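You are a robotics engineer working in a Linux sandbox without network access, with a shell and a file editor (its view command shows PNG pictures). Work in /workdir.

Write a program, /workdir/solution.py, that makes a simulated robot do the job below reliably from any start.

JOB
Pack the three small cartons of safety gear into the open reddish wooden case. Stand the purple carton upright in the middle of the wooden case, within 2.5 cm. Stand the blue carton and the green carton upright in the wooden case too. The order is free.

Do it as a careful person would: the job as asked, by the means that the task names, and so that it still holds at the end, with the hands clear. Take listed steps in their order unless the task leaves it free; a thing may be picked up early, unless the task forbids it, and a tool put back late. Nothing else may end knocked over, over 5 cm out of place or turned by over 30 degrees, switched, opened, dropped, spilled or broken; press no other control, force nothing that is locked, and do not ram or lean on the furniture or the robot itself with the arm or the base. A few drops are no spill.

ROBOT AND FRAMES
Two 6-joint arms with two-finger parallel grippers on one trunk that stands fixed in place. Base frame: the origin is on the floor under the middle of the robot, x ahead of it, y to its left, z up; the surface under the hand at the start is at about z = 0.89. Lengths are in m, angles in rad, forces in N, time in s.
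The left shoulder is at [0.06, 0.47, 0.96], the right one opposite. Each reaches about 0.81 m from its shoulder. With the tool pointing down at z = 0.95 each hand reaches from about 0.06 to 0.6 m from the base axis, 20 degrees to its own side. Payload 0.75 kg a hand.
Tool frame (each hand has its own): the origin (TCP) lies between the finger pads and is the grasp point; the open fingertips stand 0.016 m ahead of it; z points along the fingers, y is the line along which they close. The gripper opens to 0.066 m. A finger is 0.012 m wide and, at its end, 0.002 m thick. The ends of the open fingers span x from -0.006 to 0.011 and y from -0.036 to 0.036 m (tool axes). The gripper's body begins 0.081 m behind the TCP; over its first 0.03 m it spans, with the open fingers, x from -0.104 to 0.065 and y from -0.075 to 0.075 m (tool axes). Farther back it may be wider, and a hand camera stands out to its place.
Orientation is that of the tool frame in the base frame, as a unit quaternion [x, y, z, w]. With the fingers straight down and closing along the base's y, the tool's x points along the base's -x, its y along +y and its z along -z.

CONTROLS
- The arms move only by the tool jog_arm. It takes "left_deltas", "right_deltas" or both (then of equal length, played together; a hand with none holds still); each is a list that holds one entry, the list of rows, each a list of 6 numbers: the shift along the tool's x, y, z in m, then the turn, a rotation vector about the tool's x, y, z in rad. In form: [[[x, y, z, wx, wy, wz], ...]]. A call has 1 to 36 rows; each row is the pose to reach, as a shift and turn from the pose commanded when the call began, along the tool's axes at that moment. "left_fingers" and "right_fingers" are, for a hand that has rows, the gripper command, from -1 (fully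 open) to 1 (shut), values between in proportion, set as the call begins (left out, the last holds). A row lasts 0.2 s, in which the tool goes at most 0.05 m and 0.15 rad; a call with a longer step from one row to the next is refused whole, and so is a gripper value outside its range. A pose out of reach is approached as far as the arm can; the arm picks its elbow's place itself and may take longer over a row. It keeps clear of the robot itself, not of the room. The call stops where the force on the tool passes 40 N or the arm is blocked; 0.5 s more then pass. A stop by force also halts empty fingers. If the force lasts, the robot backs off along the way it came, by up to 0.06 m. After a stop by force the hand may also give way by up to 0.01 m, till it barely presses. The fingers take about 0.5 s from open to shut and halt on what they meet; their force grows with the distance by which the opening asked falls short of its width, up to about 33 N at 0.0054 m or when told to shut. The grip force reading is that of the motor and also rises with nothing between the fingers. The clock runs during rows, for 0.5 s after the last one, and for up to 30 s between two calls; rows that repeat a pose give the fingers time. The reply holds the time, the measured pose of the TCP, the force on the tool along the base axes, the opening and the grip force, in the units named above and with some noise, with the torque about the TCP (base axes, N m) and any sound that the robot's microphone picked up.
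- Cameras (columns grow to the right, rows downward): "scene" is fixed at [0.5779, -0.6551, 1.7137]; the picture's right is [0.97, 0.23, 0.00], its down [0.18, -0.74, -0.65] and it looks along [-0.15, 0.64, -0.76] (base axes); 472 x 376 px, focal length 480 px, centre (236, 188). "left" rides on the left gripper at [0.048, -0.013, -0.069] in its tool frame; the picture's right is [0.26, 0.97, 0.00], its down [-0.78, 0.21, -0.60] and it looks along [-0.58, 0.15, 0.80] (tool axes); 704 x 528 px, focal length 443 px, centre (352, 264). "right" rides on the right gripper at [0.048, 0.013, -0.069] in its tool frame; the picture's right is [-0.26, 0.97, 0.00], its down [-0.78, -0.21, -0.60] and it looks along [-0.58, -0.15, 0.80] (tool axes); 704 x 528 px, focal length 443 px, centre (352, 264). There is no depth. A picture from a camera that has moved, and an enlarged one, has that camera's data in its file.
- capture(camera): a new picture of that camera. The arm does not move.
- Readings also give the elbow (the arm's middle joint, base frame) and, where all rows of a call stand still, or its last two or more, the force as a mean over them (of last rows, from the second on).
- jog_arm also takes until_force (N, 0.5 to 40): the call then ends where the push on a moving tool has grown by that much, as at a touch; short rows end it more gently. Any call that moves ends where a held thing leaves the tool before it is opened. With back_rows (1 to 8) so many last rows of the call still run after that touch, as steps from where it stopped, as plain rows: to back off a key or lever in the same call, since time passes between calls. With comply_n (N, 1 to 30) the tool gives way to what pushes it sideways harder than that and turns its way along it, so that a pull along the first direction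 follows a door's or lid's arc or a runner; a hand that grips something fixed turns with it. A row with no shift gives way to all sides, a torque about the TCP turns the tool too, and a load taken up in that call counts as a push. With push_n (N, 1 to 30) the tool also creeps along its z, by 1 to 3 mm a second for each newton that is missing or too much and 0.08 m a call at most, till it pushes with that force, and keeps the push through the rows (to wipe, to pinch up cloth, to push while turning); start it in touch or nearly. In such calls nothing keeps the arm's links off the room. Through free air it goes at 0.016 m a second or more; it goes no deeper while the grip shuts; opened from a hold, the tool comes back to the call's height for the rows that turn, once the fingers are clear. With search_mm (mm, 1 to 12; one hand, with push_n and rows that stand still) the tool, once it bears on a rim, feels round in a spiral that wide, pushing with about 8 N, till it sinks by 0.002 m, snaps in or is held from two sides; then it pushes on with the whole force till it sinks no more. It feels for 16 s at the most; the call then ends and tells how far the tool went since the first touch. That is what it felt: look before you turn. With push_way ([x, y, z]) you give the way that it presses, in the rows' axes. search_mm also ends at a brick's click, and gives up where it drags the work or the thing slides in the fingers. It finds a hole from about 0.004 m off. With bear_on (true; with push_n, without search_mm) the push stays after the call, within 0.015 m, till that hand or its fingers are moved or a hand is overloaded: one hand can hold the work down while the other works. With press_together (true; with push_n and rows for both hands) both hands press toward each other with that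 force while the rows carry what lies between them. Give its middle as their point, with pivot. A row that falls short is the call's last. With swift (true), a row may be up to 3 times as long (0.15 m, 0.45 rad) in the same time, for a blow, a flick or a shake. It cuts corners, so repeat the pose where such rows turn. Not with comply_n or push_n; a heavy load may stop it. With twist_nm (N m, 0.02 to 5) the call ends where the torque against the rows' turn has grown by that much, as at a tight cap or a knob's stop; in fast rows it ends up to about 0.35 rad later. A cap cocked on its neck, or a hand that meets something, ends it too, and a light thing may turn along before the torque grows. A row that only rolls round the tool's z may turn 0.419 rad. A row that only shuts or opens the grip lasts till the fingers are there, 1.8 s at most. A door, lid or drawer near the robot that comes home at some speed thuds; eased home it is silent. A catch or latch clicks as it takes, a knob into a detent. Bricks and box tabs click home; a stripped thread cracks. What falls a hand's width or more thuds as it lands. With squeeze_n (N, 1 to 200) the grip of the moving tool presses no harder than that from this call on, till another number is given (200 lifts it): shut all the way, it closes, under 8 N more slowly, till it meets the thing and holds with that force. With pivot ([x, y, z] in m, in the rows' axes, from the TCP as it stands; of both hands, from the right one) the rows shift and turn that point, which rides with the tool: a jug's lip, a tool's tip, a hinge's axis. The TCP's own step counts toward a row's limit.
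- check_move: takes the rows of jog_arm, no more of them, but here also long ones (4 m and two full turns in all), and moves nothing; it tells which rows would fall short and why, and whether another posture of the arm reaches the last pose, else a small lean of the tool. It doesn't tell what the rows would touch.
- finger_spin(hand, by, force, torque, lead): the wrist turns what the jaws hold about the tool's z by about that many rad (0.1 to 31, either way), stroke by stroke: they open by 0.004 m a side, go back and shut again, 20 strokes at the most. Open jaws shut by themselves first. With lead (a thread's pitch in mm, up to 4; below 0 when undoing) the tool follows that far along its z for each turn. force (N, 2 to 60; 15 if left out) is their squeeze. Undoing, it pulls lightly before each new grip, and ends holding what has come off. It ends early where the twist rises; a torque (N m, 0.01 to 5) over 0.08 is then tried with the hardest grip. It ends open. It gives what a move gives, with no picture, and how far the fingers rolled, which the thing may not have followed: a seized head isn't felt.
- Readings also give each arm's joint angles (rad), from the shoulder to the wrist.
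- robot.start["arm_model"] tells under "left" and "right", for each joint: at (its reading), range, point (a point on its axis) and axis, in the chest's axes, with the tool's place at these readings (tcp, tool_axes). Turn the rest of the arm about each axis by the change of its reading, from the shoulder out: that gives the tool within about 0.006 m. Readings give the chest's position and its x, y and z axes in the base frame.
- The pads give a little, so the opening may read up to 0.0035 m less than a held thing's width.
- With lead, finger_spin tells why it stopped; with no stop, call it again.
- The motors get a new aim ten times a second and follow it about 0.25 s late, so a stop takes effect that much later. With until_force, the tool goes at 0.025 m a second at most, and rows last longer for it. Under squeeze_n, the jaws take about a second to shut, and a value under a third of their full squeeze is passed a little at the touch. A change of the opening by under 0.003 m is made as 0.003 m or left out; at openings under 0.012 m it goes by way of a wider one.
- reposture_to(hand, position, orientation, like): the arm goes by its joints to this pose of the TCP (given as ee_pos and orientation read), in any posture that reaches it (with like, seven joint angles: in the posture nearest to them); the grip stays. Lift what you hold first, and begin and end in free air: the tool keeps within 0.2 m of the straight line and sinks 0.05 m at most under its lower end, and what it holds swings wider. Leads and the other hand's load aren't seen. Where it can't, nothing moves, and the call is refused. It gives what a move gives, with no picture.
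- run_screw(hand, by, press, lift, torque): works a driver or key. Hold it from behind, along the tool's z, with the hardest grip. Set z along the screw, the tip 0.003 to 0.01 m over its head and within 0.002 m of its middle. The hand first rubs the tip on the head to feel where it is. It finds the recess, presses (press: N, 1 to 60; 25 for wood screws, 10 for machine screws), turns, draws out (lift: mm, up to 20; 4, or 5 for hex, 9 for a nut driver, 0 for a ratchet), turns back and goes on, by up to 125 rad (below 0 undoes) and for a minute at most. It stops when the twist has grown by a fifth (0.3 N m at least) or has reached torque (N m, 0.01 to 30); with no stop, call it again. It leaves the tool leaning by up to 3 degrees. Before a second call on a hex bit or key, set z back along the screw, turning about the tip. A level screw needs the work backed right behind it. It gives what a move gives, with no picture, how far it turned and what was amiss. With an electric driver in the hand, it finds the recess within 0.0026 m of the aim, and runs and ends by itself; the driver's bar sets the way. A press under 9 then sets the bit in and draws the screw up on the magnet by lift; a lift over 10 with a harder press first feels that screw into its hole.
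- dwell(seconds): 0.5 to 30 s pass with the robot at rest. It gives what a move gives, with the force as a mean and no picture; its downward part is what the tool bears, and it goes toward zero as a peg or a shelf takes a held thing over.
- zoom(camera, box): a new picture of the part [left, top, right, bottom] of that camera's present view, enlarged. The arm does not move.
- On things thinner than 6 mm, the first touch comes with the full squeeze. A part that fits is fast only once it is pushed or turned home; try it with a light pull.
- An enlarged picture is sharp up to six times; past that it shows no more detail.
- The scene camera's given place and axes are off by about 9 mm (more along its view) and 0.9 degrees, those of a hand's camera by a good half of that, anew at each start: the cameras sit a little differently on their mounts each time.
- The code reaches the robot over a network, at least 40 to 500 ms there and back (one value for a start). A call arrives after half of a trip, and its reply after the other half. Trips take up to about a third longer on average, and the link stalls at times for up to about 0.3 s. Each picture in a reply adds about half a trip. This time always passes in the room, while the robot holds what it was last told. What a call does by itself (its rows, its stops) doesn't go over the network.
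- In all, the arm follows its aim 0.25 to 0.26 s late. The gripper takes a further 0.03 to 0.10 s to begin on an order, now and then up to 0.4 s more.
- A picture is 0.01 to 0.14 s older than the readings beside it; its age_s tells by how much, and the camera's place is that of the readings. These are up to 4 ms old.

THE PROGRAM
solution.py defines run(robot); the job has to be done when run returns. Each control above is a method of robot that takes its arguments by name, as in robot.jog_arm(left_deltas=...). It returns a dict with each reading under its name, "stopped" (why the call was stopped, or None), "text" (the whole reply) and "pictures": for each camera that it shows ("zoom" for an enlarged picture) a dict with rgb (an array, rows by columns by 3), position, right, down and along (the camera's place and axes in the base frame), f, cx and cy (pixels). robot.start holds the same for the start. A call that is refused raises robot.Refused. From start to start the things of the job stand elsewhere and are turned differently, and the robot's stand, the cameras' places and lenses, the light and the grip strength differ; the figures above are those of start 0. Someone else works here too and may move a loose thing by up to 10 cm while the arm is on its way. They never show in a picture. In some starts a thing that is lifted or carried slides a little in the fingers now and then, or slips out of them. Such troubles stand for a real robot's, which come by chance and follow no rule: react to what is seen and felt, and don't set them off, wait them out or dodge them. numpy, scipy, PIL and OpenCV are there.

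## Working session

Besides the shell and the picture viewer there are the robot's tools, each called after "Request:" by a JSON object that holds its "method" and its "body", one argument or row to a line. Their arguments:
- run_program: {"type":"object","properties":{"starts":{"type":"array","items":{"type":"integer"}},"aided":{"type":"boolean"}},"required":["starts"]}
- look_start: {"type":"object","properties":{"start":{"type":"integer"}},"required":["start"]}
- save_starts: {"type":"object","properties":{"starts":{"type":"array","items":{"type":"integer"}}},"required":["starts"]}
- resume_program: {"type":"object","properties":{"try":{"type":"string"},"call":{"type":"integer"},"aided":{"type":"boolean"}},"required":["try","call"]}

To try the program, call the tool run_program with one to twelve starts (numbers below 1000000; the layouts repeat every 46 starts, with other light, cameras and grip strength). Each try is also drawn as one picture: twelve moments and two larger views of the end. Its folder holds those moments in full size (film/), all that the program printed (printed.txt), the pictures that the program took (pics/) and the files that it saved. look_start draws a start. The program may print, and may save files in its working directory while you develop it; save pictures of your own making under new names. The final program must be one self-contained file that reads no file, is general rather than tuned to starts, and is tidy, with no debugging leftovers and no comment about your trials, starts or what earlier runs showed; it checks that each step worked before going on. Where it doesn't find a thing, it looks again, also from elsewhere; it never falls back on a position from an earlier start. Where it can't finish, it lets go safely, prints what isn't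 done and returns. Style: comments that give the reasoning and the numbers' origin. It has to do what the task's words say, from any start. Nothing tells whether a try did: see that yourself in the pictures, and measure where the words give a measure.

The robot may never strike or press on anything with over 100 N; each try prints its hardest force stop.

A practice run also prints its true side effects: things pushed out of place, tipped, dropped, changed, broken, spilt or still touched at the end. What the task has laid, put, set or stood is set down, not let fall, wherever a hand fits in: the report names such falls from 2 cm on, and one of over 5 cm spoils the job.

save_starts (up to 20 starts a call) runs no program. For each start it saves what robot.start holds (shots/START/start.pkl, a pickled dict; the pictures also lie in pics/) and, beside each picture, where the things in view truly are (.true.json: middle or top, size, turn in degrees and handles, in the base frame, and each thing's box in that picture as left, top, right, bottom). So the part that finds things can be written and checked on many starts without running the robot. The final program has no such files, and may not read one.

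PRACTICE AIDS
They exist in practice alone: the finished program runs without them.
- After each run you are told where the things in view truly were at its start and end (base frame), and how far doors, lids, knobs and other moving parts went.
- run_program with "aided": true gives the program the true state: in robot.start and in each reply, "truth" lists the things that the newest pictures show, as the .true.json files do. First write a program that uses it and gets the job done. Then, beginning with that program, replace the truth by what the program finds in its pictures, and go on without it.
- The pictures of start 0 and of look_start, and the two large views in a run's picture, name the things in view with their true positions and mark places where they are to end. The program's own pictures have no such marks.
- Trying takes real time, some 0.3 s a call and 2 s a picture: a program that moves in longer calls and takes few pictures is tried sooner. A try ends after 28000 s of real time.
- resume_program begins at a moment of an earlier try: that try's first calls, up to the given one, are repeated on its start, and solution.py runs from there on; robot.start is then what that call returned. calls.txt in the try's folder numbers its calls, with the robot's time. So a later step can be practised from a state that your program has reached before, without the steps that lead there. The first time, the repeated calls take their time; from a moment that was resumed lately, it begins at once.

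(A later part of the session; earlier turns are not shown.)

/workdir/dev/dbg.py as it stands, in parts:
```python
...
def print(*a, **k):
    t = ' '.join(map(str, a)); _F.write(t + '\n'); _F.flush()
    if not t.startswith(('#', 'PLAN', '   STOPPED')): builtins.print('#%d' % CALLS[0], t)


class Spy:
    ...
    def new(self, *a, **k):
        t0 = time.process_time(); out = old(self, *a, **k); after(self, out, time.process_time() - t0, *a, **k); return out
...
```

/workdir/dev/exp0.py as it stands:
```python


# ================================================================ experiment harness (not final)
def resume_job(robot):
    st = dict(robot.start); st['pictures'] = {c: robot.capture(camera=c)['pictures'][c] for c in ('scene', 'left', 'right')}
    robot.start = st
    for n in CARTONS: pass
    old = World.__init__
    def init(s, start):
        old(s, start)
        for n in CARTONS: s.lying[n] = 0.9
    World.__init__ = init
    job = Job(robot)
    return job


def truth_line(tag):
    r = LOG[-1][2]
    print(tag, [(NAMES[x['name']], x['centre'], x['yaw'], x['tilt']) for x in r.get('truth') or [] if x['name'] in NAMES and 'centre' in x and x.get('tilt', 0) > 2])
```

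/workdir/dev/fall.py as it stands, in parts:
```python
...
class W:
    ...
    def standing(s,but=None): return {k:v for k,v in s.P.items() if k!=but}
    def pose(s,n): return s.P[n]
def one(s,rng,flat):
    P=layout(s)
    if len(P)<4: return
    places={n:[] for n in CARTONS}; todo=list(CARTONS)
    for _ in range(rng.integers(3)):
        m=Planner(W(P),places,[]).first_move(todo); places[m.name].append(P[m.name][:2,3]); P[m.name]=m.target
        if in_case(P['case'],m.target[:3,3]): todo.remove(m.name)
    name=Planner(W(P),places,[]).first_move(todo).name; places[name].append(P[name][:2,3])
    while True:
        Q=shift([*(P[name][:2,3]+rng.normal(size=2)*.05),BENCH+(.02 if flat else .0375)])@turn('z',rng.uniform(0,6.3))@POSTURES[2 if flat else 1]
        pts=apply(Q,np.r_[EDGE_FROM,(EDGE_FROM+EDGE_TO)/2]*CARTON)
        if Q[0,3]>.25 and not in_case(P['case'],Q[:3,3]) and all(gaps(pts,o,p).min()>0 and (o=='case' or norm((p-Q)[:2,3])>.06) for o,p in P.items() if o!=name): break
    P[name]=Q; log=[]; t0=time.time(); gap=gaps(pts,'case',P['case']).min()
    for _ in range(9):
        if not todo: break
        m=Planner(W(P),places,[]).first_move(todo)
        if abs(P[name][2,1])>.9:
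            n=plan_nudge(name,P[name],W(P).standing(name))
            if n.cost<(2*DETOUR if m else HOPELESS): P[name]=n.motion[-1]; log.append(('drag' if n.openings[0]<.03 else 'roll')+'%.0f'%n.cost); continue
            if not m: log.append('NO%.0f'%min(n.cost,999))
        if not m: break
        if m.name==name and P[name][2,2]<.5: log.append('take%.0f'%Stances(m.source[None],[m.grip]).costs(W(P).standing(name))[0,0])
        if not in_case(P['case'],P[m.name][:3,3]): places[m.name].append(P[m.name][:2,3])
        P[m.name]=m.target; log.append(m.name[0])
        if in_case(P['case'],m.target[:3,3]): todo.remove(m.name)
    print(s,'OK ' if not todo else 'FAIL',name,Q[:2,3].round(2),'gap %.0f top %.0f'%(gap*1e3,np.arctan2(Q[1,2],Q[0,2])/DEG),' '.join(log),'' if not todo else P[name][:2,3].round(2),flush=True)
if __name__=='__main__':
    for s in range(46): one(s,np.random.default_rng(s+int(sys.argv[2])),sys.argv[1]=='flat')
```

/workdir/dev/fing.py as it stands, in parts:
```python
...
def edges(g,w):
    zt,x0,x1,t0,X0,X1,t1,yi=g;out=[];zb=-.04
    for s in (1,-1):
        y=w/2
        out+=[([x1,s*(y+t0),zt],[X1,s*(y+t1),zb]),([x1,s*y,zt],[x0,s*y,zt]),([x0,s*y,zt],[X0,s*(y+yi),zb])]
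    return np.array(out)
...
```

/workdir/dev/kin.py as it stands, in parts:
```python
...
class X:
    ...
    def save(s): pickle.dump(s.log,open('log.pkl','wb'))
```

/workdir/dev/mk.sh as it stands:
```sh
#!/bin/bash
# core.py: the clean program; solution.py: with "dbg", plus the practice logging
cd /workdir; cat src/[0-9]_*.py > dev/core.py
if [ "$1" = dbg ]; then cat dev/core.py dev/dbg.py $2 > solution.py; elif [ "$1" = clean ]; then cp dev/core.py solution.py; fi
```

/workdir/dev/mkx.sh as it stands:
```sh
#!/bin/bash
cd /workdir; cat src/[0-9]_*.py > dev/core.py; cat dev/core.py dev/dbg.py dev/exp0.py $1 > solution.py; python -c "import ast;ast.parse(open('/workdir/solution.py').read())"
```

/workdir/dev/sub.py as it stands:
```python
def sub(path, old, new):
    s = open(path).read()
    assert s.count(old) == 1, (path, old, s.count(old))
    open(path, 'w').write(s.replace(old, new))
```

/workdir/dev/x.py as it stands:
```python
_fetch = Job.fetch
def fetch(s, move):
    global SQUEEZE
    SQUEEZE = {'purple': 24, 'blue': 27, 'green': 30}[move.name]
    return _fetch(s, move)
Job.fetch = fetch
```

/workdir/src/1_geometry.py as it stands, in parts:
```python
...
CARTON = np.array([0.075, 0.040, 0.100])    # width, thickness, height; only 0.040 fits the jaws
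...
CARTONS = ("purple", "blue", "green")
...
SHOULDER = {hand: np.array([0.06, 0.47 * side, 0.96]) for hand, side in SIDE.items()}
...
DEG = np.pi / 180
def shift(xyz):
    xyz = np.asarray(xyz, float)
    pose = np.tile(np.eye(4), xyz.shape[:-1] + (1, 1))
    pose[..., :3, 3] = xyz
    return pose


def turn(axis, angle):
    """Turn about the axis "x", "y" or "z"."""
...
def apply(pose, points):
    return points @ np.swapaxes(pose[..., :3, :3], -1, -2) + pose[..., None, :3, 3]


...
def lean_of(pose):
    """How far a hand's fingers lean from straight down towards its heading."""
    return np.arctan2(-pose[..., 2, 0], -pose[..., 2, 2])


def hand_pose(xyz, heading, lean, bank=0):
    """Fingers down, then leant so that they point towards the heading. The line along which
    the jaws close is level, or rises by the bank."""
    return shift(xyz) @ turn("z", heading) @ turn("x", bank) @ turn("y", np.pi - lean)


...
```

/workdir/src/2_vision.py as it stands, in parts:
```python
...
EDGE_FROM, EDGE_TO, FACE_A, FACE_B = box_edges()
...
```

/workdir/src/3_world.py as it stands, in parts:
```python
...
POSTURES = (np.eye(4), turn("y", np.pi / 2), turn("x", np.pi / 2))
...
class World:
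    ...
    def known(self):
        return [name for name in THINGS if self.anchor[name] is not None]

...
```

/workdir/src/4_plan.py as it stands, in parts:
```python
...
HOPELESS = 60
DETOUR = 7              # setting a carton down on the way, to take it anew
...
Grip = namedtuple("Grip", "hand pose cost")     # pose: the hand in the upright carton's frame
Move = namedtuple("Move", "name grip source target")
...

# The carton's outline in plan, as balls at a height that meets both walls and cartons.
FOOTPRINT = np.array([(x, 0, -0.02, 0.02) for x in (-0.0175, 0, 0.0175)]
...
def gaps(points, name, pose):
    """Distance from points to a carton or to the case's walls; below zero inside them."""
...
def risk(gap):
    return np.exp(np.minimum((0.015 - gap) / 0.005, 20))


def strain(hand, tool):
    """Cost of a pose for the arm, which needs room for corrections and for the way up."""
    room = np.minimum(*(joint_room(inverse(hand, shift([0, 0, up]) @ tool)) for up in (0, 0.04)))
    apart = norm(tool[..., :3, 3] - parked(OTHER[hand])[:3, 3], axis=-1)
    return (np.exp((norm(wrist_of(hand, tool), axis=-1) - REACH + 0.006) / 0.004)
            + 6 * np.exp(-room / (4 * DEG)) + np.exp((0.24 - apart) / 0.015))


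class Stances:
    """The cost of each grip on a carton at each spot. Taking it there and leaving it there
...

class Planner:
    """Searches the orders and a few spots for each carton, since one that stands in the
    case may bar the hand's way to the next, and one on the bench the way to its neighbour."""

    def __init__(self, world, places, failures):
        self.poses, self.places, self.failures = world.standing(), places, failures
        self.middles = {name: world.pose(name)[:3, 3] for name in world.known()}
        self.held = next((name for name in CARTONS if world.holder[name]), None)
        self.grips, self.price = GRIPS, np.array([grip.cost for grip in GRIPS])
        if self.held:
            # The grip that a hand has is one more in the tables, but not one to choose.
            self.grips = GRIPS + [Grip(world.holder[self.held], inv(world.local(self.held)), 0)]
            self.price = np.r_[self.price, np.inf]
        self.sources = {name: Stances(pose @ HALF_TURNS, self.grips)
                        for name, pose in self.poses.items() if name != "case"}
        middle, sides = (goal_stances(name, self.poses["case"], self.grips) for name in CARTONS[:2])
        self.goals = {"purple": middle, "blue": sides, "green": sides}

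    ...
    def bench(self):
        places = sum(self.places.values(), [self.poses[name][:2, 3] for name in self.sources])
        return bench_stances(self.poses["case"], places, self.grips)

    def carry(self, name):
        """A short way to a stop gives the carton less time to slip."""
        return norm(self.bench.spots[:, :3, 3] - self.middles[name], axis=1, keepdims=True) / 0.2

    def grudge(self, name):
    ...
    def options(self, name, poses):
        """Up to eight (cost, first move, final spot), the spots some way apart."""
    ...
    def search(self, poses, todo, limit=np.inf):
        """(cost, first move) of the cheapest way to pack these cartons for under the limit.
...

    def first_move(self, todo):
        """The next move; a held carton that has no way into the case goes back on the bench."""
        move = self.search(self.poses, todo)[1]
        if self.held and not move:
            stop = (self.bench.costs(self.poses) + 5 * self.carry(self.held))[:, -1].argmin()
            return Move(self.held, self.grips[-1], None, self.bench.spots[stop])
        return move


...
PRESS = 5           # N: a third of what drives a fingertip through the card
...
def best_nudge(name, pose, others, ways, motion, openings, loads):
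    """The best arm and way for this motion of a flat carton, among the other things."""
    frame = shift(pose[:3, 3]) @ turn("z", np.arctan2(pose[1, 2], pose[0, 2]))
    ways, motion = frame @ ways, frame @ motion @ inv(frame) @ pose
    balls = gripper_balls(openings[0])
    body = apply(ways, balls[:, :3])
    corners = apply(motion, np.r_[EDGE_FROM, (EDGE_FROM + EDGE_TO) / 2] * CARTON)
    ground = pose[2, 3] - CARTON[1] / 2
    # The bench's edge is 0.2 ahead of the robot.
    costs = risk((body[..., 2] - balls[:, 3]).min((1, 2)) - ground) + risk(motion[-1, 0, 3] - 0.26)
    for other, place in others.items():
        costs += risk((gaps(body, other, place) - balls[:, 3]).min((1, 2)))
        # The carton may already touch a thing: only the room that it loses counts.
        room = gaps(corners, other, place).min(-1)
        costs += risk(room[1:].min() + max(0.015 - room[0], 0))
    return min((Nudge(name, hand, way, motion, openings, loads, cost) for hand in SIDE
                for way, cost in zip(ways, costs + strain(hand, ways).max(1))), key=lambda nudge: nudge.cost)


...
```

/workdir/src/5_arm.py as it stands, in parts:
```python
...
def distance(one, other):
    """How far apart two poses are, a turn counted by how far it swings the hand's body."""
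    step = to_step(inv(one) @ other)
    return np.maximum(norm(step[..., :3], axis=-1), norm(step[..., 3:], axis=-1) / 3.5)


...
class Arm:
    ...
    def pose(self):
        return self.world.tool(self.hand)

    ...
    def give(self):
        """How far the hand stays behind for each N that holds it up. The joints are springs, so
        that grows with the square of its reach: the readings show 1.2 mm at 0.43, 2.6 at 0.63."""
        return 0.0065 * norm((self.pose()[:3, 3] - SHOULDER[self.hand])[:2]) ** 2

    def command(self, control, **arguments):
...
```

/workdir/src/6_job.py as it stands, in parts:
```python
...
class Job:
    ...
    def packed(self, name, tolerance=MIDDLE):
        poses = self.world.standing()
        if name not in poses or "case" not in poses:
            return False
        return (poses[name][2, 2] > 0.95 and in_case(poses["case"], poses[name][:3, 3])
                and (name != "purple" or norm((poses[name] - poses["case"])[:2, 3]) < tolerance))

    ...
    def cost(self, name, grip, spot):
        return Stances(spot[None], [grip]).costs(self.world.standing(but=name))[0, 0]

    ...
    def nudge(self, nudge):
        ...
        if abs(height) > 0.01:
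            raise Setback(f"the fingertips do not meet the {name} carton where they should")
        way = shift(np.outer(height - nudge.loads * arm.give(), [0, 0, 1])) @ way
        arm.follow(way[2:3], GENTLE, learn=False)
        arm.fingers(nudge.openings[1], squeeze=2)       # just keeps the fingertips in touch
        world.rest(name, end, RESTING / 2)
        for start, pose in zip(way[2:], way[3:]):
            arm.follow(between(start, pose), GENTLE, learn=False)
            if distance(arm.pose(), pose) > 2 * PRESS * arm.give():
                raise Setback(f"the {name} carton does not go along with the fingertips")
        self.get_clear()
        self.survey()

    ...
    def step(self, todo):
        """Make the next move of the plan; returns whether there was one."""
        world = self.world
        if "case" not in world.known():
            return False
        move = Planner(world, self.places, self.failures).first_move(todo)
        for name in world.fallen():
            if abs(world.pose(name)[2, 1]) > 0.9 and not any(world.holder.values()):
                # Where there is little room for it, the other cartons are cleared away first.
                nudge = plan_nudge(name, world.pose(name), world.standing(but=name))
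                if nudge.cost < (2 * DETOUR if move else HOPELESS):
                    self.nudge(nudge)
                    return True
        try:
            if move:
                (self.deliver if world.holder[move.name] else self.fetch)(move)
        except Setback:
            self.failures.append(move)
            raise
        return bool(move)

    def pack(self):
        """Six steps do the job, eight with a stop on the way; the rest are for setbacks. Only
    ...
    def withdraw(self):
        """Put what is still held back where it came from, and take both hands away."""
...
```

```bash
cd /workdir && for s in 4 16; do echo "== 040_$s"; grep -n "NUDGE\|Trying\|after" runs/040_start$s/trace.txt; done; sed -n '/NUDGE/,/Trying anew/p' runs/040_start16/trace.txt | grep " nl\|fingers\|Trying" | cut -c1-130 | head -16
```

```text
== 040_4
69:Trying anew: TEST DROP blue
75:NUDGE roll right cost 5.9 lean 45 [ 333. -286.] [67.6 16.3]
105:after [-4.4  1.4 -0.1] votes 1.4
== 040_16
37:Trying anew: the way to the purple carton's spot is not as planned
83:Trying anew: TEST DROP green
89:NUDGE roll right cost 2.3 lean 30 [460.  -3.] [-65.5  23.3]
113:Trying anew: the green carton does not go along with the fingertips
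121:NUDGE roll right cost 0.7 lean 30 [418.  12.] [-63.4  28.4]
152:after [0.8 0.4 0.1] votes 4.2
#83   r t118 fingers 66 -> 66.1 force 0.0
#88   r t124 n19 to [477 -16 970] miss [-2.4 -2.1 -1. ] 0.7deg F[-3 -4  4] open 66.1 q4 70 nl
#90   r t126 fingers 66 -> 66.1 force 0.1
#92   r t128 n6 to [478 -15 940] miss [ 0.6 -1.3 -0.1] 0.2deg F[4 3 5] open 66.1 q4 67 nl
#93   r t129 n21 to [461  -9 940] miss [ 0.8 -0.8  1.2] 0.2deg F[22 17  2] open 66.1 q4 65 nl
#94   r t130 n1 to [461  -9 935] miss [0.1 1.1 3.5] 0.5deg F[4 1 7] open 66.1 q4 64 nl
#95   r t130 n1 to [461  -9 928] miss [1.2 1.7 9.3] 1.5deg F[ 3 -1 12] open 66.1 q4 63 nl
#96   r t131 n1 to [461  -9 931] miss [0.1 0.9 6.3] 0.9deg F[-12 -11   1] open 66.1 q4 63 nl
#97   r t137 fingers 58 -> 63.7 force 2.8
#98   r t140 n21 to [450  -5 941] miss [ 1.5 -0.1  6.5] 0.8deg F[17 16  3] open 63.2 q4 54 nl
#99   r t142 n21 to [438  -1 948] miss [ 1.9 -1.8  3.9] 0.8deg F[15 16  2] open 58.3 q4 46 nl
#100   r t144 n21 to [424   4 953] miss [ 1.6 -1.   4.5] 0.7deg F[12 15  2] open 58.1 q4 40 nl
#101   r t147 n21 to [410   8 955] miss [0.8 0.5 6.9] 0.9deg F[ 8 13  0] open 58.3 q4 37 nl
#102   r t149 n21 to [396  13 954] miss [ 5.6 -2.3  9.7] 1.0deg F[ 4  3 10] open 57.2 q4 40 nl
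#103   r t152 n21 to [383  18 950] miss [ 6.1 -2.1 14.8] 1.6deg F[ 2  0 13] open 56.7 q4 47 nl
Trying anew: the green carton does not go along with the fingertips
```

```bash
cd /workdir && python - <<'EOF'
import sys; sys.path.insert(0,'dev')
from sub import sub
A='src/5_arm.py'; J='src/6_job.py'; P='src/4_plan.py'
sub(A, '''        """How far the hand stays behind for each N that holds it up. The joints are springs, so
        that grows with the square of its reach: the readings show 1.2 mm at 0.43, 2.6 at 0.63."""
        return 0.0065 * norm((self.pose()[:3, 3] - SHOULDER[self.hand])[:2]) ** 2
''', '''        """How far the hand stays behind for each N that holds it up. The joints are springs, so
        that grows with the square of its reach: by the readings, 1.3 mm at 0.43 and 2.5 at 0.63."""
        return 0.0003 + 0.0055 * norm((self.pose()[:3, 3] - SHOULDER[self.hand])[:2]) ** 2
''')
sub(J, 'if distance(arm.pose(), pose) > 2 * PRESS * arm.give():', 'if distance(arm.pose(), pose) > PRESS * arm.give() + 0.007:')
sub(P, '''# The carton's outline in plan, as balls''', '''# Grips from above, on the middle of a carton that lies on its narrow side.
LYING_GRIPS = [Grip(hand, inv(POSTURES[1]) @ hand_pose(np.zeros(3), heading, lean * DEG), (lean / 50) ** 2)
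               for hand in SIDE for heading in (0, np.pi) for lean in (-20, 0, 20, 40)]

# The carton's outline in plan, as balls''')
sub(P, '''def strain(hand, tool):''', '''def room_round(cartons, name, pose):
    """Distance from cartons at these poses to a thing, taken at their corners and mid-edges."""
    return gaps(apply(cartons, np.r_[EDGE_FROM, (EDGE_FROM + EDGE_TO) / 2] * CARTON), name, pose).min(-1)


def strain(hand, tool):''')
sub(P, '''    corners = apply(motion, np.r_[EDGE_FROM, (EDGE_FROM + EDGE_TO) / 2] * CARTON)
''', '')
sub(P, 'room = gaps(corners, other, place).min(-1)', 'room = room_round(motion, other, place)')
sub(P, '''    def first_move(self, todo):
        """The next move; a held carton that has no way into the case goes back on the bench."""
        move = self.search(self.poses, todo)[1]
        if self.held and not move:
            stop = (self.bench.costs(self.poses) + 5 * self.carry(self.held))[:, -1].argmin()
            return Move(self.held, self.grips[-1], None, self.bench.spots[stop])
        return move
''', '''    def relay(self, name):
        """Only a hand that comes from the top's end can stand a lying carton up. Where no arm
        gets there, the carton is taken from above and laid down a better way round."""
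        others = {other: pose for other, pose in self.poses.items() if other != name}
        spots = shift([0, 0, (CARTON[0] - CARTON[2]) / 2]) @ self.bench.spots @ POSTURES[1]
        stand = self.bench.costs(others).min(0) + self.price
        onward = (Stances(spots, self.grips).costs(others) + stand).min(1)
        onward += sum(risk(room_round(spots, other, pose)) for other, pose in others.items())
        grips = self.grips[-1:] if self.held else LYING_GRIPS
        total = Stances(spots, grips).costs(others) + onward[:, None] + self.carry(name)
        if self.held:
            return Move(name, grips[0], None, spots[total.argmin()])
        take = Stances(self.sources[name].spots, grips).costs(others) + [grip.cost for grip in grips]
        total += take.min(0)
        if total.min() + DETOUR > min((self.sources[name].costs(others) + stand).min(), HOPELESS):
            return None
        spot, k = np.unravel_index(total.argmin(), total.shape)
        return Move(name, grips[k], self.sources[name].spots[take[:, k].argmin()], spots[spot])

    def first_move(self, todo):
        """The next move; a held carton that has no way into the case goes back on the bench."""
        move = self.search(self.poses, todo)[1]
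        if self.held and not move:
            costs = (self.bench.costs(self.poses) + 5 * self.carry(self.held))[:, -1]
            if costs.min() > HOPELESS and self.on_side(self.held):
                return self.relay(self.held)
            return Move(self.held, self.grips[-1], None, self.bench.spots[costs.argmin()])
        for name in filter(self.on_side, todo):
            move = move or self.relay(name)
        return move
''')
sub(P, '''        self.middles = {name: world.pose(name)[:3, 3] for name in world.known()}
''', '''        self.present = {name: world.pose(name) for name in world.known()}
''')
sub(P, '''        return norm(self.bench.spots[:, :3, 3] - self.middles[name], axis=1, keepdims=True) / 0.2
''', '''        return norm((self.bench.spots - self.present[name])[:, :3, 3], axis=1, keepdims=True) / 0.2

    def on_side(self, name):
        return abs(self.present[name][2, 0]) > 0.7
''')
F='dev/fall.py'
sub(F, "    def pose(s,n): return s.P[n]\n", "    def pose(s,n): return s.P[n]\n    def known(s): return list(s.P)\n")
sub(F, "P[m.name]=m.target; log.append(m.name[0])", "P[m.name]=m.target; log.append(m.name[0]+('-relay' if m.target[2,2]<.5 else ''))")
sub(F, "    for s in range(46): one(", "    for s in range(int(sys.argv[3]),46,2): one(")
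EOF
bash dev/mk.sh; (python dev/fall.py side 0 0 > dev/p1.txt 2>&1 &) ; timeout 560 python dev/fall.py side 0 1 > dev/p2.txt 2>&1; sleep 10; cat dev/p1.txt dev/p2.txt
```

```text
0 OK  green [0.44 0.03] gap 105 top 6 take1 g-relay take1 g 
2 OK  green [0.38 0.04] gap 36 top 33 b take5 g 
4 OK  blue [ 0.29 -0.1 ] gap 119 top 29 g g take3 b 
6 OK  blue [ 0.56 -0.26] gap 36 top 135 take4 b g 
10 OK  green [0.31 0.22] gap 254 top 54 take0 g 
12 FAIL blue [ 0.46 -0.4 ] gap 0 top -118 g [ 0.46 -0.4 ]
14 FAIL purple [0.42 0.05] gap 161 top -50 b b g take0 p-relay [0.42 0.05]
16 OK  blue [ 0.39 -0.21] gap 105 top 126 g g take0 b 
18 FAIL blue [0.58 0.02] gap 13 top 30  [0.58 0.02]
20 OK  green [0.52 0.39] gap 125 top -171 take0 g 
22 OK  green [0.35 0.11] gap 62 top -124 take0 g 
24 OK  purple [ 0.36 -0.01] gap 119 top -177 take0 p b b 
26 OK  blue [ 0.25 -0.13] gap 241 top -103 take1 b 
28 OK  blue [ 0.38 -0.23] gap 100 top 12 take4 b g g 
30 OK  green [0.42 0.01] gap 7 top -146 p b take6 g 
32 OK  green [0.41 0.13] gap 18 top 117 take0 g 
34 OK  blue [ 0.36 -0.18] gap 154 top -42 take0 b p g 
36 OK  blue [ 0.41 -0.11] gap 169 top 146 g take0 b 
1 OK  green [0.38 0.18] gap 105 top -18 b take2 g g 
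3 OK  green [0.3  0.15] gap 72 top 173 take0 g 
5 OK  green [0.41 0.06] gap 81 top 103 take0 g g 
7 OK  green [0.31 0.09] gap 96 top 81 take0 g 
11 OK  green [0.36 0.17] gap 80 top 10 take0 g b p 
13 FAIL green [0.34 0.09] gap 0 top -138  [0.34 0.09]
15 OK  blue [ 0.51 -0.09] gap 175 top 16 take0 b-relay take24 b 
17 OK  blue [ 0.36 -0.49] gap 205 top 133 take0 b 
23 OK  purple [0.3  0.13] gap 138 top 41 g take0 p b b 
25 OK  green [0.53 0.06] gap 199 top 133 take4 g g b 
27 OK  purple [0.42 0.02] gap 91 top 117 g take0 p b b 
29 OK  green [0.31 0.12] gap 190 top 96 take0 g 
31 OK  blue [ 0.32 -0.18] gap 214 top 171 g take0 b 
33 OK  green [0.44 0.38] gap 200 top 92 take0 g 
35 OK  green [0.39 0.06] gap 126 top -18 p b take0 g-relay take0 g 
39 OK  green [0.39 0.09] gap 78 top 111 take0 g 
41 OK  blue [ 0.38 -0.03] gap 70 top -61 take0 b g 
45 OK  blue [ 0.43 -0.12] gap 12 top -67 take0 b 
```

```bash
cd /workdir && python - <<'EOF'
import sys; sys.path.insert(0,'dev')
from sub import sub
P='src/4_plan.py'
sub(P, "    def relay(self, name):", "    def relay(self, name, limit=np.inf):")
sub(P, "        if total.min() + DETOUR > min((self.sources[name].costs(others) + stand).min(), HOPELESS):",
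       "        if total.min() > min((self.sources[name].costs(others) + stand).min() - DETOUR, limit):")
sub(P, '''        if self.held and not move:
            costs = (self.bench.costs(self.poses) + 5 * self.carry(self.held))[:, -1]
            if costs.min() > HOPELESS and self.on_side(self.held):
                return self.relay(self.held)
            return Move(self.held, self.grips[-1], None, self.bench.spots[costs.argmin()])
        for name in filter(self.on_side, todo):
            move = move or self.relay(name)
        return move
''', '''        if not self.held:
            for name in filter(self.on_side, todo):
                move = self.relay(name, bearable(move)) or move
        elif not move:
            costs = (self.bench.costs(self.poses) + 5 * self.carry(self.held))[:, -1]
            if costs.min() > 2 * DETOUR and self.on_side(self.held):
                return self.relay(self.held)
            return Move(self.held, self.grips[-1], None, self.bench.spots[costs.argmin()])
        return move
''')
sub(P, '''class Planner:
''', '''def bearable(other_move):
    """What righting a fallen carton may cost. With little room, the others are cleared away first."""
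    return 2 * DETOUR if other_move else HOPELESS


class Planner:
''')
sub('src/6_job.py', '''                # Where there is little room for it, the other cartons are cleared away first.
''', '')
sub('src/6_job.py', "nudge.cost < (2 * DETOUR if move else HOPELESS):", "nudge.cost < bearable(move):")
EOF
bash dev/mk.sh; (python dev/fall.py side 0 0 > dev/p1.txt 2>&1 &) ; timeout 560 python dev/fall.py side 0 1 > dev/p2.txt 2>&1; sleep 15; cat dev/p1.txt dev/p2.txt | grep "FAIL\|relay\|Error"; cat dev/p1.txt dev/p2.txt | wc -l
```

```text
38grep: (standard input): binary file matches
```

```bash
cd /workdir && pgrep -fa fall.py; cat dev/p1.txt dev/p2.txt | tr -d '\000' | grep -a "FAIL\|relay\|Error"; cat dev/p1.txt dev/p2.txt | wc -l
```

```text
0 OK  green [0.44 0.03] gap 105 top 6 take1 g-relay take1 g 
12 FAIL blue [ 0.46 -0.4 ] gap 0 top -118 g [ 0.46 -0.4 ]
14 OK  purple [0.42 0.05] gap 161 top -50 take0 p-relay take0 p g b b 
18 FAIL blue [0.58 0.02] gap 13 top 30  [0.58 0.02]
44 OK  green [ 0.42 -0.03] gap 173 top -10 take0 g-relay take0 g g 
13 FAIL green [0.34 0.09] gap 0 top -138  [0.34 0.09]
15 OK  blue [ 0.51 -0.09] gap 175 top 16 take0 b-relay take24 b 
27 OK  purple [0.42 0.02] gap 91 top 117 take3 p-relay take0 p g b b 
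35 OK  green [0.39 0.06] gap 126 top -18 take0 g-relay p take0 g b 
38
```

```bash
cd /workdir && pkill -f fall.py; cat > dev/exp10.py <<'EOF'


_nudge0 = Job.nudge
def _dnudge(self, n):
    print('NUDGE', 'drag' if n.openings[0] < .03 else 'roll', n.hand, 'cost %.1f lean %.0f' % (n.cost, lean_of(n.way[0]) / DEG), (n.motion[0][:2, 3] * 1e3).round(), (n.motion[-1] - n.motion[0])[:2, 3] * 1e3)
    _nudge0(self, n)
    print('after', (self.world.pose(n.name) - n.motion[-1])[:3, 3] * 1e3, 'votes %.1f' % self.world.votes[n.name])
Job.nudge = _dnudge
def _go(robot):
    job = resume_job(robot)
    job.pack(); job.withdraw()
    print('left', [name for name in CARTONS if not job.packed(name)])
_run = _go
EOF
bash dev/mkx.sh dev/exp10.py
```

```text
(no output)
```

Request:
{"method": "resume_program", "body": {
  "try": "041_start40",
  "call": 200,
  "aided": true
}}

```text
start 40: the program ran to its end; ended at 268 s after 6 calls; force stops 0; side effects: box lens wipes tipped; box lens wipes was dropped, not set down; picture: runs/044_start40/film.png
truly, at the start (base frame, m): box of mask filters middle [0.426, -0.155, 0.94], turned 90.0 degrees; cherry box top [0.722, -0.19, 0.9], turned 80.0 degrees; box of nitrile gloves middle [0.38, -0.327, 0.94], turned 116.0 degrees; box of lens wipes middle [0.426, 0.123, 0.94], turned -20.0 degrees; cherry box middle [0.722, -0.19, 0.925], turned 80.0 degrees
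truly, at the end (base frame, m): box of mask filters middle [0.722, -0.188, 0.95], turned 20.0 degrees; cherry box top [0.722, -0.19, 0.9], turned 80.0 degrees; box of nitrile gloves middle [0.661, -0.139, 0.95], turned -175.0 degrees; box of lens wipes middle [0.525, 0.163, 0.927], turned 121.0 degrees; sanding blank middle [0.64, 0.453, 0.905], turned 70.0 degrees
#6 left ['green']
```

Request:
{"method": "resume_program", "body": {
  "try": "035_start414",
  "call": 133,
  "aided": true
}}

```text
refused: try: one of 040_start13, 041_start37, 041_start34, 041_start31, 041_start13, 041_start40, 041_start28, 041_start7, 041_start25, 042_start25, 043_start25, 044_start40
```

```bash
cd /workdir && cat runs/044_start40/trace.txt | cut -c1-200; grep -a "look.*LYING" runs/041_start40/trace.txt | head -12 | cut -c1-150; python - <<'EOF'
import sys; sys.path.insert(0,'dev')
from fall import *
P={'case':shift([.722,-.19,.925])@turn('z',80*DEG),'purple':shift([.722,-.188,.95])@turn('z',20*DEG),'blue':shift([.661,-.139,.95])@turn('z',-175*DEG)}
for yaw in (121,-59):
    P['green']=shift([.525,.163,.9275])@turn('z',yaw*DEG)@POSTURES[1]
    pl=Planner(W(P),{n:[] for n in CARTONS}|{'green':[np.array([.426,.123]),np.array([.426,.123]),np.array([.426,.123])],'blue':[np.array([.38,-.327])],'purple':[np.array([.426,-.155])]},[])
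    o={k:v for k,v in P.items() if k!='green'}
    print(yaw,'take',pl.sources['green'].costs(o).min(),'lying take',Stances(pl.sources['green'].spots,LYING_GRIPS).costs(o).min(), 'opts',[round(x[0],1) for x in pl.options('green',pl.poses)][:3], pl.relay('green') is not None, (pl.goals['green'].costs(o)+pl.price).min())
EOF
```

```text
#3 look scene: C<725,-184,925> P(3,5,-0;1) G(2,6,0;90)LYING  cal  0.5s
#3 look left: C<730,-190,925> P(9,-0,0;1) G(6,-1,1;-90)LYING  cal l 0.3s
#3 look right: C<729,-189,925> P(8,1,0;-2) B(6,5,-0;7) G(6,-1,1;-89)LYING  cal lr 0.4s
#4 look left: C<729,-189,925> P(8,1,0;-2) B(5,4,0;7) G(6,-1,1;-89)LYING  cal lr 0.2s
#5 look right: C<730,-189,925> p(9,1,0;-2) B(6,5,0;7) G(7,-0,1;-89)LYING  cal lr 0.4s
#6 look scene: C<730,-189,925> P(9,1,0;-2) b(6,4,0;7) G(7,-0,0;-89)LYING  cal lr 0.2s
PLAN none
left ['green']
#158 look left: C<726,-194,925> P(5,-5,1;-1) B(2,-1,0;-1) G(8,-4,0;89)LYING  cal lr 0.4s
#159 look right: C<727,-194,925> p(5,-4,0;-1) B(2,-1,0;-1) G(7,-3,1;89)LYING  cal lr 0.2s
#160 look scene: C<727,-194,925> P(5,-4,0;-1) B(2,-1,0;-1) G(7,-3,1;89)LYING  cal lr 0.2s
#164 look scene: C(5,-4,-0;-1) P(5,-4,1;-1) B(2,-1,0;-1) G(7,-2,0;89)LYING  cal lr 0.1s
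#165 look right: c(5,-4,-0;-1) p(5,-4,1;-1) B(2,-1,0;-1) g(7,-2,0;89)LYING  cal lr 0.1s
#167 look scene: C(5,-4,-0;-1) P(5,-4,1;-1) B(2,-1,0;-1) G(7,-2,0;89)LYING  cal lr 0.1s
#168 look right: c(4,-4,-0;-1) p(5,-4,1;-1) B(2,-1,0;-1) g(7,-2,0;89)LYING  cal lr 0.1s
#171 look right: c(4,-4,-0;-1) p(5,-4,1;-1) B(2,-1,0;-1) g(7,-2,0;89)LYING  cal lr 0.1s
#174 look right: c(4,-4,-0;-1) p(5,-4,1;-1) B(2,-1,0;-1) g(7,-2,0;89)LYING  cal lr 0.1s
#177 look left: C(4,-4,-0;-1) P(5,-4,1;-1) b*[-15,36,l40]?(1,-1,4;-0) G(7,-3,0;89)LYING  cal lr 0.2s
#178 look scene: C(4,-4,-0;-1) P(5,-4,1;-1) B*[-17,40,l43](1,-2,6;-0) G(7,-3,0;89)LYING  cal lr 0.2s
#179 look right: c(4,-4,-1;-1) p(5,-4,1;-1) B*[-17,40,l43](1,-3,6;-0) g(7,-3,0;89)LYING  cal lr 0.1s
121 take 0.014515606421841977 lying take 0.3055215118848556 opts [np.float64(40.0), np.float64(52.4), np.float64(88.6)] False 9.17159165061412
-59 take inf lying take 0.3055215118848553 opts [] True 9.17159165061412
```

```bash
cd /workdir && python - <<'EOF'
import sys; sys.path.insert(0,'dev')
from fall import *
np.set_printoptions(precision=3,suppress=True)
P={'case':shift([.730,-.189,.925])@turn('z',80*DEG),'purple':shift([.731,-.187,.95])@turn('z',20*DEG),'blue':shift([.667,-.135,.95])@turn('z',-175*DEG)}
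for yaw in (121,-59):
  for places in ({n:[] for n in CARTONS}, {'purple':[np.array([.426,-.155])],'green':[np.array([.426,.123])]*3,'blue':[np.array([.38,-.327])]}):
    P['green']=shift([.532,.163,.9275])@turn('z',yaw*DEG)@POSTURES[1]
    pl=Planner(W(P),places,[])
    o={k:v for k,v in P.items() if k!='green'}
    stand=pl.bench.costs(o).min(0)+pl.price
    print(yaw,len(pl.bench.spots),'take',pl.sources['green'].costs(o).min(),'onward',(pl.sources['green'].costs(o)+stand).min(), 'opts',[round(x[0],1) for x in pl.options('green',pl.poses)][:3], pl.relay('green',60) is not None, (pl.goals['green'].costs(o)+pl.price).min())
EOF
```

```text
121 456 take 0.014368856210287795 onward 2.10328940341944 opts [np.float64(25.7), np.float64(33.6), np.float64(75.4)] False 8.534302353248824
121 1296 take 0.014368856210287795 onward 2.1011878753590643 opts [np.float64(39.3), np.float64(51.9), np.float64(80.8)] False 8.534302353248824
-59 456 take inf onward inf opts [] False 8.534302353248824
-59 1296 take inf onward inf opts [] True 8.534302353248824
```

```bash
cd /workdir && sed -i 's/    job.pack(); job.withdraw()/    job.places.update(PLACES); job.pack(); job.withdraw()/' dev/exp10.py && echo "PLACES = {'purple':[np.array([.426,-.155])],'green':[np.array([.426,.123])]*3,'blue':[np.array([.38,-.327])]}" > dev/x.py && cat dev/exp10.py dev/x.py > dev/x1.py && bash dev/mkx.sh dev/x1.py
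```

```text
(no output)
```

Request:
{"method": "resume_program", "body": {
  "try": "041_start40",
  "call": 200,
  "aided": true
}}

```text
start 40: the program ran to its end; ended at 531 s after 216 calls; force stops 0; side effects: box lens wipes tipped; picture: runs/045_start40/film.png
truly, at the start (base frame, m): box of mask filters middle [0.426, -0.155, 0.94], turned 90.0 degrees; cherry box top [0.722, -0.19, 0.9], turned 80.0 degrees; box of nitrile gloves middle [0.38, -0.327, 0.94], turned 116.0 degrees; box of lens wipes middle [0.426, 0.123, 0.94], turned -20.0 degrees; cherry box middle [0.722, -0.19, 0.925], turned 80.0 degrees
truly, at the end (base frame, m): box of mask filters middle [0.722, -0.188, 0.95], turned 20.0 degrees; cherry box top [0.722, -0.19, 0.9], turned 80.0 degrees; box of nitrile gloves middle [0.661, -0.139, 0.95], turned -175.0 degrees; box of lens wipes middle [0.415, 0.127, 0.927], turned 150.0 degrees; sanding blank middle [0.64, 0.453, 0.905], turned 70.0 degrees
Trying anew: the way to the green carton's spot is not as planned
#104 Trying anew: the way to the green carton's spot is not as planned
#107 Trying anew: the way to the green carton's spot is not as planned
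#110 Trying anew: the way to the green carton's spot is not as planned
#113 Trying anew: the way to the green carton's spot is not as planned
#116 Trying anew: the way to the green carton's spot is not as planned
#119 Trying anew: the way to the green carton's spot is not as planned
#122 Trying anew: the way to the green carton's spot is not as planned
#125 Trying anew: the way to the green carton's spot is not as planned
#128 Trying anew: the way to the green carton's spot is not as planned
#131 Trying anew: the way to the green carton's spot is not as planned
#134 Trying anew: the way to the green carton's spot is not as planned
#137 Trying anew: the way to the green carton's spot is not as planned
#140 Trying anew: the way to the green carton's spot is not as planned
#143 Trying anew: the way to the green carton's spot is not as planned
#146 Trying anew: the way to the green carton's spot is not as planned
#149 Trying anew: the way to the green carton's spot is not as planned
#152 Trying anew: the way to the green carton's spot is not as planned
#155 Trying anew: the way to the green carton's spot is not as planned
#158 Trying anew: the way to the green carton's spot is not as planned
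#161 Trying anew: the way to the green carton's spot is not as planned
#164 Trying anew: the way to the green carton's spot is not as planned
#167 Trying anew: the way to the green carton's spot is not as planned
#170 Trying anew: the way to the green carton's spot is not as planned
#173 Trying anew: the way to the green carton's spot is not as planned
#176 Trying anew: the way to the green carton's spot is not as planned
#179 Trying anew: the way to the green carton's spot is not as planned
#182 Trying anew: the way to the green carton's spot is not as planned
#185 Trying anew: the way to the green carton's spot is not as planned
#188 Trying anew: the way to the green carton's spot is not as planned
#191 Trying anew: the way to the green carton's spot is not as planned
#194 Trying anew: the way to the green carton's spot is not as planned
#197 Trying anew: the way to the green carton's spot is not as planned
#200 Trying anew: the way to the green carton's spot is not as planned
#203 Trying anew: the way to the green carton's spot is not as planned
#216 left ['green']
```

```bash
cd /workdir && grep -a "PLAN\|look\|Trying\|fingers" runs/045_start40/trace.txt | cut -c1-170 | sed -n '7,75p'
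```

```text
PLAN green left lean 70 d50 b-0 to (256,351) cost 0.4/0.3 2.8s
#9   l t277 fingers 66 -> 65.9 force 0.0
#10 look scene: C(6,-0,-0;0) P(6,-0,0;-2) B(6,-1,0;1) G(5,-1,0;-89)LYING  cal lr 0.2s
#11 look left: C(8,-0,-0;0) p(8,-1,0;-2) b(8,-1,0;1) G(7,-1,1;-90)LYING  cal lr 0.2s
#13 look scene: C(8,-1,-0;0) P(8,-1,0;-2) B(7,-1,0;1) G(7,-1,1;-90)LYING  cal lr 0.2s
#14 look left: c(8,0,-0;0) p(8,-0,0;-2) b(7,-0,0;0) G(7,-0,1;-90)LYING  cal lr 0.1s
#16 look left: c(8,0,-0;0) p(8,-0,0;-2) b(8,-1,0;0) G(7,-1,1;-90)LYING  cal lr 0.2s
#17   l t283 fingers 66 -> 65.9 force 0.0
#19 look left: c(8,0,-0;0) p(8,-0,0;-2) b(8,-0,0;0) G(7,-1,1;-90)LYING  cal lr 0.1s
#20   l t288 fingers 0 -> 37.3 force 18.2
#22 look right: C(8,0,-0;-0) P(9,-0,0;-2) b(8,-0,0;0) G*[-2,48,l74](7,1,2;47)LYING  cal lr 0.2s
#23 look scene: C(8,-0,-0;-0) P(8,-0,0;-2) B(7,-1,0;0) G*[-2,49,l74](8,1,1;47)LYING  cal lr 0.2s
#24 look left: c(8,-0,-0;-0) p(8,-0,0;-2) b(7,-1,0;0) g*[-2,49,l74](8,1,1;47)LYING  cal lr 0.2s
PLAN green left lean 74 d49 b2 to (256,354) cost 0.0/0.2 2.9s
#26 look right: C<730,-191,925> P(8,-1,0;-2) b(7,-1,0;0) G*[-3,48,l73](6,0,1;-76)LYING  cal lr 0.2s
#27 look scene: C<730,-190,925> P(8,-1,0;-2) b(7,-1,0;0) G*[-4,47,l73](6,-1,0;-76)LYING  cal lr 0.2s
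#28 look left: c<730,-191,925> p(8,-1,0;-2) b(8,-1,0;0) G*[-5,48,l72](6,-1,-1;-76)LYING  cal lr 0.2s
#31 look right: C(8,-1,-0;-0) P(8,-1,0;-2) b(8,-1,0;0) g*[-5,48,l72]?(7,-1,0;50)LYING  cal lr 0.2s
#32 look scene: C(8,-1,-0;-0) P(8,-1,0;-2) B(8,-1,0;0) G*[-7,46,l73](6,-3,-1;50)LYING  cal lr 0.2s
#33 look left: c(8,-1,-0;-0) p(9,-1,0;-2) b(8,-1,0;0) G*[-5,48,l72](7,-1,-0;49)LYING  cal lr 0.1s
#39   l t311 fingers 66 -> 65.9 force 0.1
#42 look scene: C<730,-191,924> P(9,-1,0;-2) B(8,-1,0;0) G(8,-1,0;90)LYING  cal lr 0.2s
#43 look left: c<730,-191,924> p(9,-1,0;-2) b(8,-1,0;0) G(8,-1,0;90)LYING  cal lr 0.2s
PLAN green left lean 50 d52 b-0 to (202,325) cost 0.2/0.1 3.1s
#46   l t328 fingers 66 -> 65.9 force 0.1
#47 look scene: C<730,-191,924> P(9,-1,0;-2) B(8,-1,0;0) G(8,-1,0;90)LYING  cal lr 0.2s
#48 look left: c<730,-191,924> p(9,-1,0;-2) b(8,-1,0;0) G(8,-1,0;90)LYING  cal lr 0.1s
#50 look scene: C<730,-191,924> P(9,-1,0;-2) B(8,-1,0;0) G(8,-1,0;90)LYING  cal lr 0.2s
#51 look left: c<730,-191,924> p(9,-1,0;-2) b(8,-1,0;0) G(8,-1,0;90)LYING  cal lr 0.1s
#54 look left: c(8,-1,-1;-0) p(9,-1,0;-2) b(8,-1,0;0) G(8,-1,0;90)LYING  cal lr 0.1s
#55   l t334 fingers 66 -> 65.9 force 0.1
#57 look left: c(8,-1,-1;-0) p(9,-1,0;-2) b(8,-1,0;0) G(8,-1,0;90)LYING  cal lr 0.1s
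#59   l t341 fingers 0 -> 37.3 force 18.4
#61 look right: C<730,-191,924> p(9,-1,0;-2) b(8,-1,0;0) g*[-2,52,l50]?(15,6,74;3)LYING  cal lr 0.4s
#62 look scene: C<730,-191,924> P(9,-1,0;-2) B(8,-1,0;0) g*[-2,52,l50]?(15,6,74;3)LYING  cal lr 0.2s
#63 look left: c<730,-191,924> p(9,-1,0;-2) b(8,-1,0;0) g*[-2,52,l50]?(15,6,74;3)LYING  cal lr 0.1s
#66 look right: C<730,-191,924> p(9,-1,0;-2) b(8,-1,0;0) g*[-2,52,l50]?(14,6,74;3)LYING  cal lr 0.4s
#67 look scene: c<730,-191,924> p(9,-1,0;-2) b(8,-1,0;0) g*[-2,52,l50]?(14,6,74;3)LYING  cal lr 0.1s
PLAN green left lean 50 d52 b2 to (202,325) cost 0.0/0.1 1.7s
#72 look right: C(8,-2,-1;-0) p(9,-2,0;-2) b(8,-2,0;0) G*[-16,34,l54](26,52,-9;-10)  cal lr 0.4s
#73 look scene: C(8,-2,-1;-0) P(9,-2,0;-2) B(8,-2,0;0) g*[-16,34,l54](26,52,-9;-10)  cal lr 0.2s
#74 look left: C(8,-2,-1;-0) p(8,-2,0;-2) b(8,-2,0;0) g*[-18,35,l54](26,51,-9;-10)  cal lr 0.2s
#76 look right: C(8,-2,-1;-0) p(8,-2,0;-2) b(7,-2,0;0) g*[-18,35,l54]?(26,51,-13;-6)  cal lr 0.4s
#77 look scene: C(8,-2,-1;-0) P(8,-2,0;-2) B(7,-2,0;0) g*[-18,35,l54]?(26,51,-13;-6)  cal lr 0.1s
#78 look left: C(8,-2,-1;-0) p(8,-2,0;-2) b(7,-2,0;0) g*[-18,35,l54]?(26,51,-13;-6)  cal lr 0.2s
#79 look right: C(8,-2,-1;-0) p(8,-2,0;-2) b(7,-2,0;0) g*[-18,35,l54]?(26,51,-12;-6)  cal lr 0.4s
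#80 look scene: c(8,-2,-1;-0) p(8,-2,0;-2) b(7,-2,0;0) g*[-18,35,l54]?(26,51,-12;-6)  cal lr 0.1s
#82 look right: C(8,-2,-1;-0) p(8,-2,0;-2) b(7,-2,0;0) g*[-18,35,l54]?(30,49,-8;-3)  cal lr 0.4s
#83 look scene: C(8,-2,-1;-0) P(8,-2,0;-2) B(7,-2,0;0) g*[-18,35,l54]?(30,49,-8;-3)  cal lr 0.2s
#84 look left: C(8,-2,-1;-0) p(8,-2,0;-2) b(7,-2,0;0) g*[-19,35,l54]?(31,48,-8;-3)  cal lr 0.2s
#85 look right: C(7,-2,-1;-0) p(8,-2,0;-2) b(7,-2,0;0) g*[-19,35,l54]?(31,48,-8;-3)  cal lr 0.4s
#86 look scene: c(7,-2,-1;-0) p(8,-2,0;-2) b(7,-2,0;0) g*[-19,35,l54]?(31,48,-7;-3)  cal lr 0.1s
Trying anew: the green carton does not meet the ground where it should
#96 look left: C(8,-2,-0;-0) p(8,-2,0;-2) b(8,-2,0;0) G*[-55,89,l72](6,-0,-2;-2)  cal lr 0.2s
#97 look right: C(8,-2,-1;-0) P(8,-2,0;-2) b(7,-2,0;0) G*[-55,90,l73](5,-0,-2;-3)  cal lr 0.2s
#98 look scene: C(7,-2,-1;-0) P(8,-2,0;-2) B(7,-2,0;0) G*[-53,96,l77](5,-2,0;-3)  cal lr 0.2s
PLAN green left lean 77 d96 b53 to (169,319) cost 0.0/121726.1 1.7s
Trying anew: the way to the green carton's spot is not as planned
#99 look left: C(7,-2,-1;-0) p(8,-2,0;-2) b(7,-2,0;0) G*[-53,96,l77](5,-3,-0;-3)  cal lr 0.2s
#100 look right: C(7,-2,-1;-0) P(8,-2,0;-2) b(7,-2,0;0) G*[-53,96,l77](5,-3,-0;-3)  cal lr 0.2s
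#101 look scene: C(7,-2,-1;-0) P(8,-2,0;-2) B(7,-2,0;0) G*[-52,97,l77](5,-3,0;-3)  cal lr 0.2s
PLAN green left lean 77 d97 b52 to (169,319) cost 0.0/157222.3 1.7s
Trying anew: the way to the green carton's spot is not as planned
#102 look left: C(7,-2,-1;-0) p(8,-2,0;-2) b(7,-2,0;0) G*[-52,97,l78](5,-3,-1;-3)  cal lr 0.2s
#103 look right: C(7,-2,-1;-0) p(8,-2,0;-2) b(7,-2,0;0) G*[-52,97,l78](5,-3,-1;-3)  cal lr 0.4s
#104 look scene: C(7,-2,-1;-0) P(8,-2,0;-2) B(7,-2,0;0) G*[-52,97,l78](5,-3,-1;-3)  cal lr 0.2s
PLAN green left lean 78 d97 b52 to (169,319) cost 0.0/194831.8 1.7s
Trying anew: the way to the green carton's spot is not as planned
#105 look left: C(7,-2,-1;-0) p(8,-2,0;-2) b(7,-2,0;0) G*[-52,97,l78](5,-3,-1;-3)  cal lr 0.2s
```

```bash
cd /workdir && grep -a "^#5[5-9] \|^#6[0-9] \|^#7[01] \|^#8[6-9] \|^#9[0-5] " runs/045_start40/trace.txt | grep -av look | cut -c1-140; ls runs/045_start40/pics | grep png | tr '\n' ' ' | cut -c1-900
```

```text
#55   l t334 fingers 66 -> 65.9 force 0.1
#56   l t337 n18 to [426 121 927] miss [-2.6 -0.  -2.1] 0.4deg F[ 3 -1  5] open 65.9 q4 77 nl
#58   l t338 n1 to [426 121 927] miss [0.1 0.3 0.5] 0.2deg F[-16   7  -1] open 65.9 q4 78
#59   l t341 fingers 0 -> 37.3 force 18.4
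#60   l t343 n30 to [ 427  121 1072] miss [ 0.5  0.1 -0.3] 0.4deg F[-8  4 -2] open 37.3 q4 97
#65   r t347 n60 to [ 280 -380 1150] miss [ 1.8 -1.  -3.7] 0.7deg F[ -6   3 -11] open 65.9 q4 95
#68   l t348 n7 to [ 427  121 1096] miss [-1.3  0.1 -1. ] 0.2deg F[-22  11 -11] open 37.3 q4 101
#71   l t363 n60 to [ 446   66 1109] miss [ 2.2  1.2 -0.1] 0.6deg F[-23  12 -10] open 37.3 q4 90
#87   l t375 n4 to [457  80 967] miss [ 0.7 -1.6  0.7] 0.4deg F[ 3 -2  4] open 37.3 q4 87 nl
#88   l t376 n1 to [457  80 961] miss [ 0.7  0.1 -1.3] 0.6deg F[ 3 -1  5] open 37.3 q4 87 nl
#89   l t376 n1 to [457  80 954] miss [ 0.7 -1.3  1.6] 0.4deg F[ 2 -1  6] open 37.3 q4 86 nl
#90   l t377 n1 to [457  80 947] miss [ 1.8 -1.4  3.7] 0.8deg F[ 4 -1  7] open 37.3 q4 86 nl
#91   l t378 n1 to [457  80 940] miss [1.9 0.  1.2] 0.5deg F[ 6 -3  6] open 37.3 q4 85 nl
#92   l t379 n1 to [457  80 933] miss [2.4 0.3 0.7] 0.6deg F[ 4 -1  6] open 37.3 q4 84 nl
#93   l t380 n1 to [457  80 926] miss [ 2.1 -0.   3. ] 1.0deg F[ 5 -2  6] open 37.3 q4 83 nl
#94   l t384 n43 to [ 459   80 1135] miss [-0.4 -0.7 -1.2] 0.5deg F[12 -6 -1] open 37.3 q4 89
#95   r t385 n60 to [ 280 -380 1150] miss [-0.2 -0.7  0.2] 0.5deg F[ 7 -3  9] open 65.9 q4 86
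233_right.png 234_scene.png 235_left.png 236_right.png 237_left.png 238_right.png 239_zoom.png 243_zoom.png 244_left.png 246_zoom.png 248_left.png 250_left.png 253_left.png 256_right.png 257_zoom.png 258_left.png 261_right.png 262_zoom.png 263_left.png 266_right.png 267_zoom.png 268_left.png 278_zoom.png 279_left.png 283_zoom.png 284_left.png 287_zoom.png 288_left.png 291_left.png 294_left.png 298_right.png 299_zoom.png 300_left.png 303_right.png 304_zoom.png 310_right.png 311_zoom.png 312_left.png 314_right.png 315_zoom.png 317_left.png 318_right.png 319_zoom.png 321_right.png 322_zoom.png 323_left.png 324_right.png 325_zoom.png 335_left.png 336_right.png 337_zoom.png 339_left.png 340_right.png 341_zoom.png 342_left.png 343_right.png 344_zoom.png 345_left.png 346_right.png 347_zoom.png 348_left.png 349_right.png 350_zoom.png 351_left.png 352_right.png 353_zoom.png 354_left.png 355_right
```

```bash
cd /workdir && python - <<'EOF'
from PIL import Image
fs=['runs/045_start40/pics/%s.png'%k for k in ('294_left','299_zoom','304_zoom','300_left','311_zoom','310_right','322_zoom','337_zoom')]
M=Image.new('RGB',(400*4,320*2))
for i,f in enumerate(fs): M.paste(Image.open(f).convert('RGB').resize((400,320)),(i%4*400,i//4*320))
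M.save('dev/a.png')
EOF
```

```text
(no output)
```

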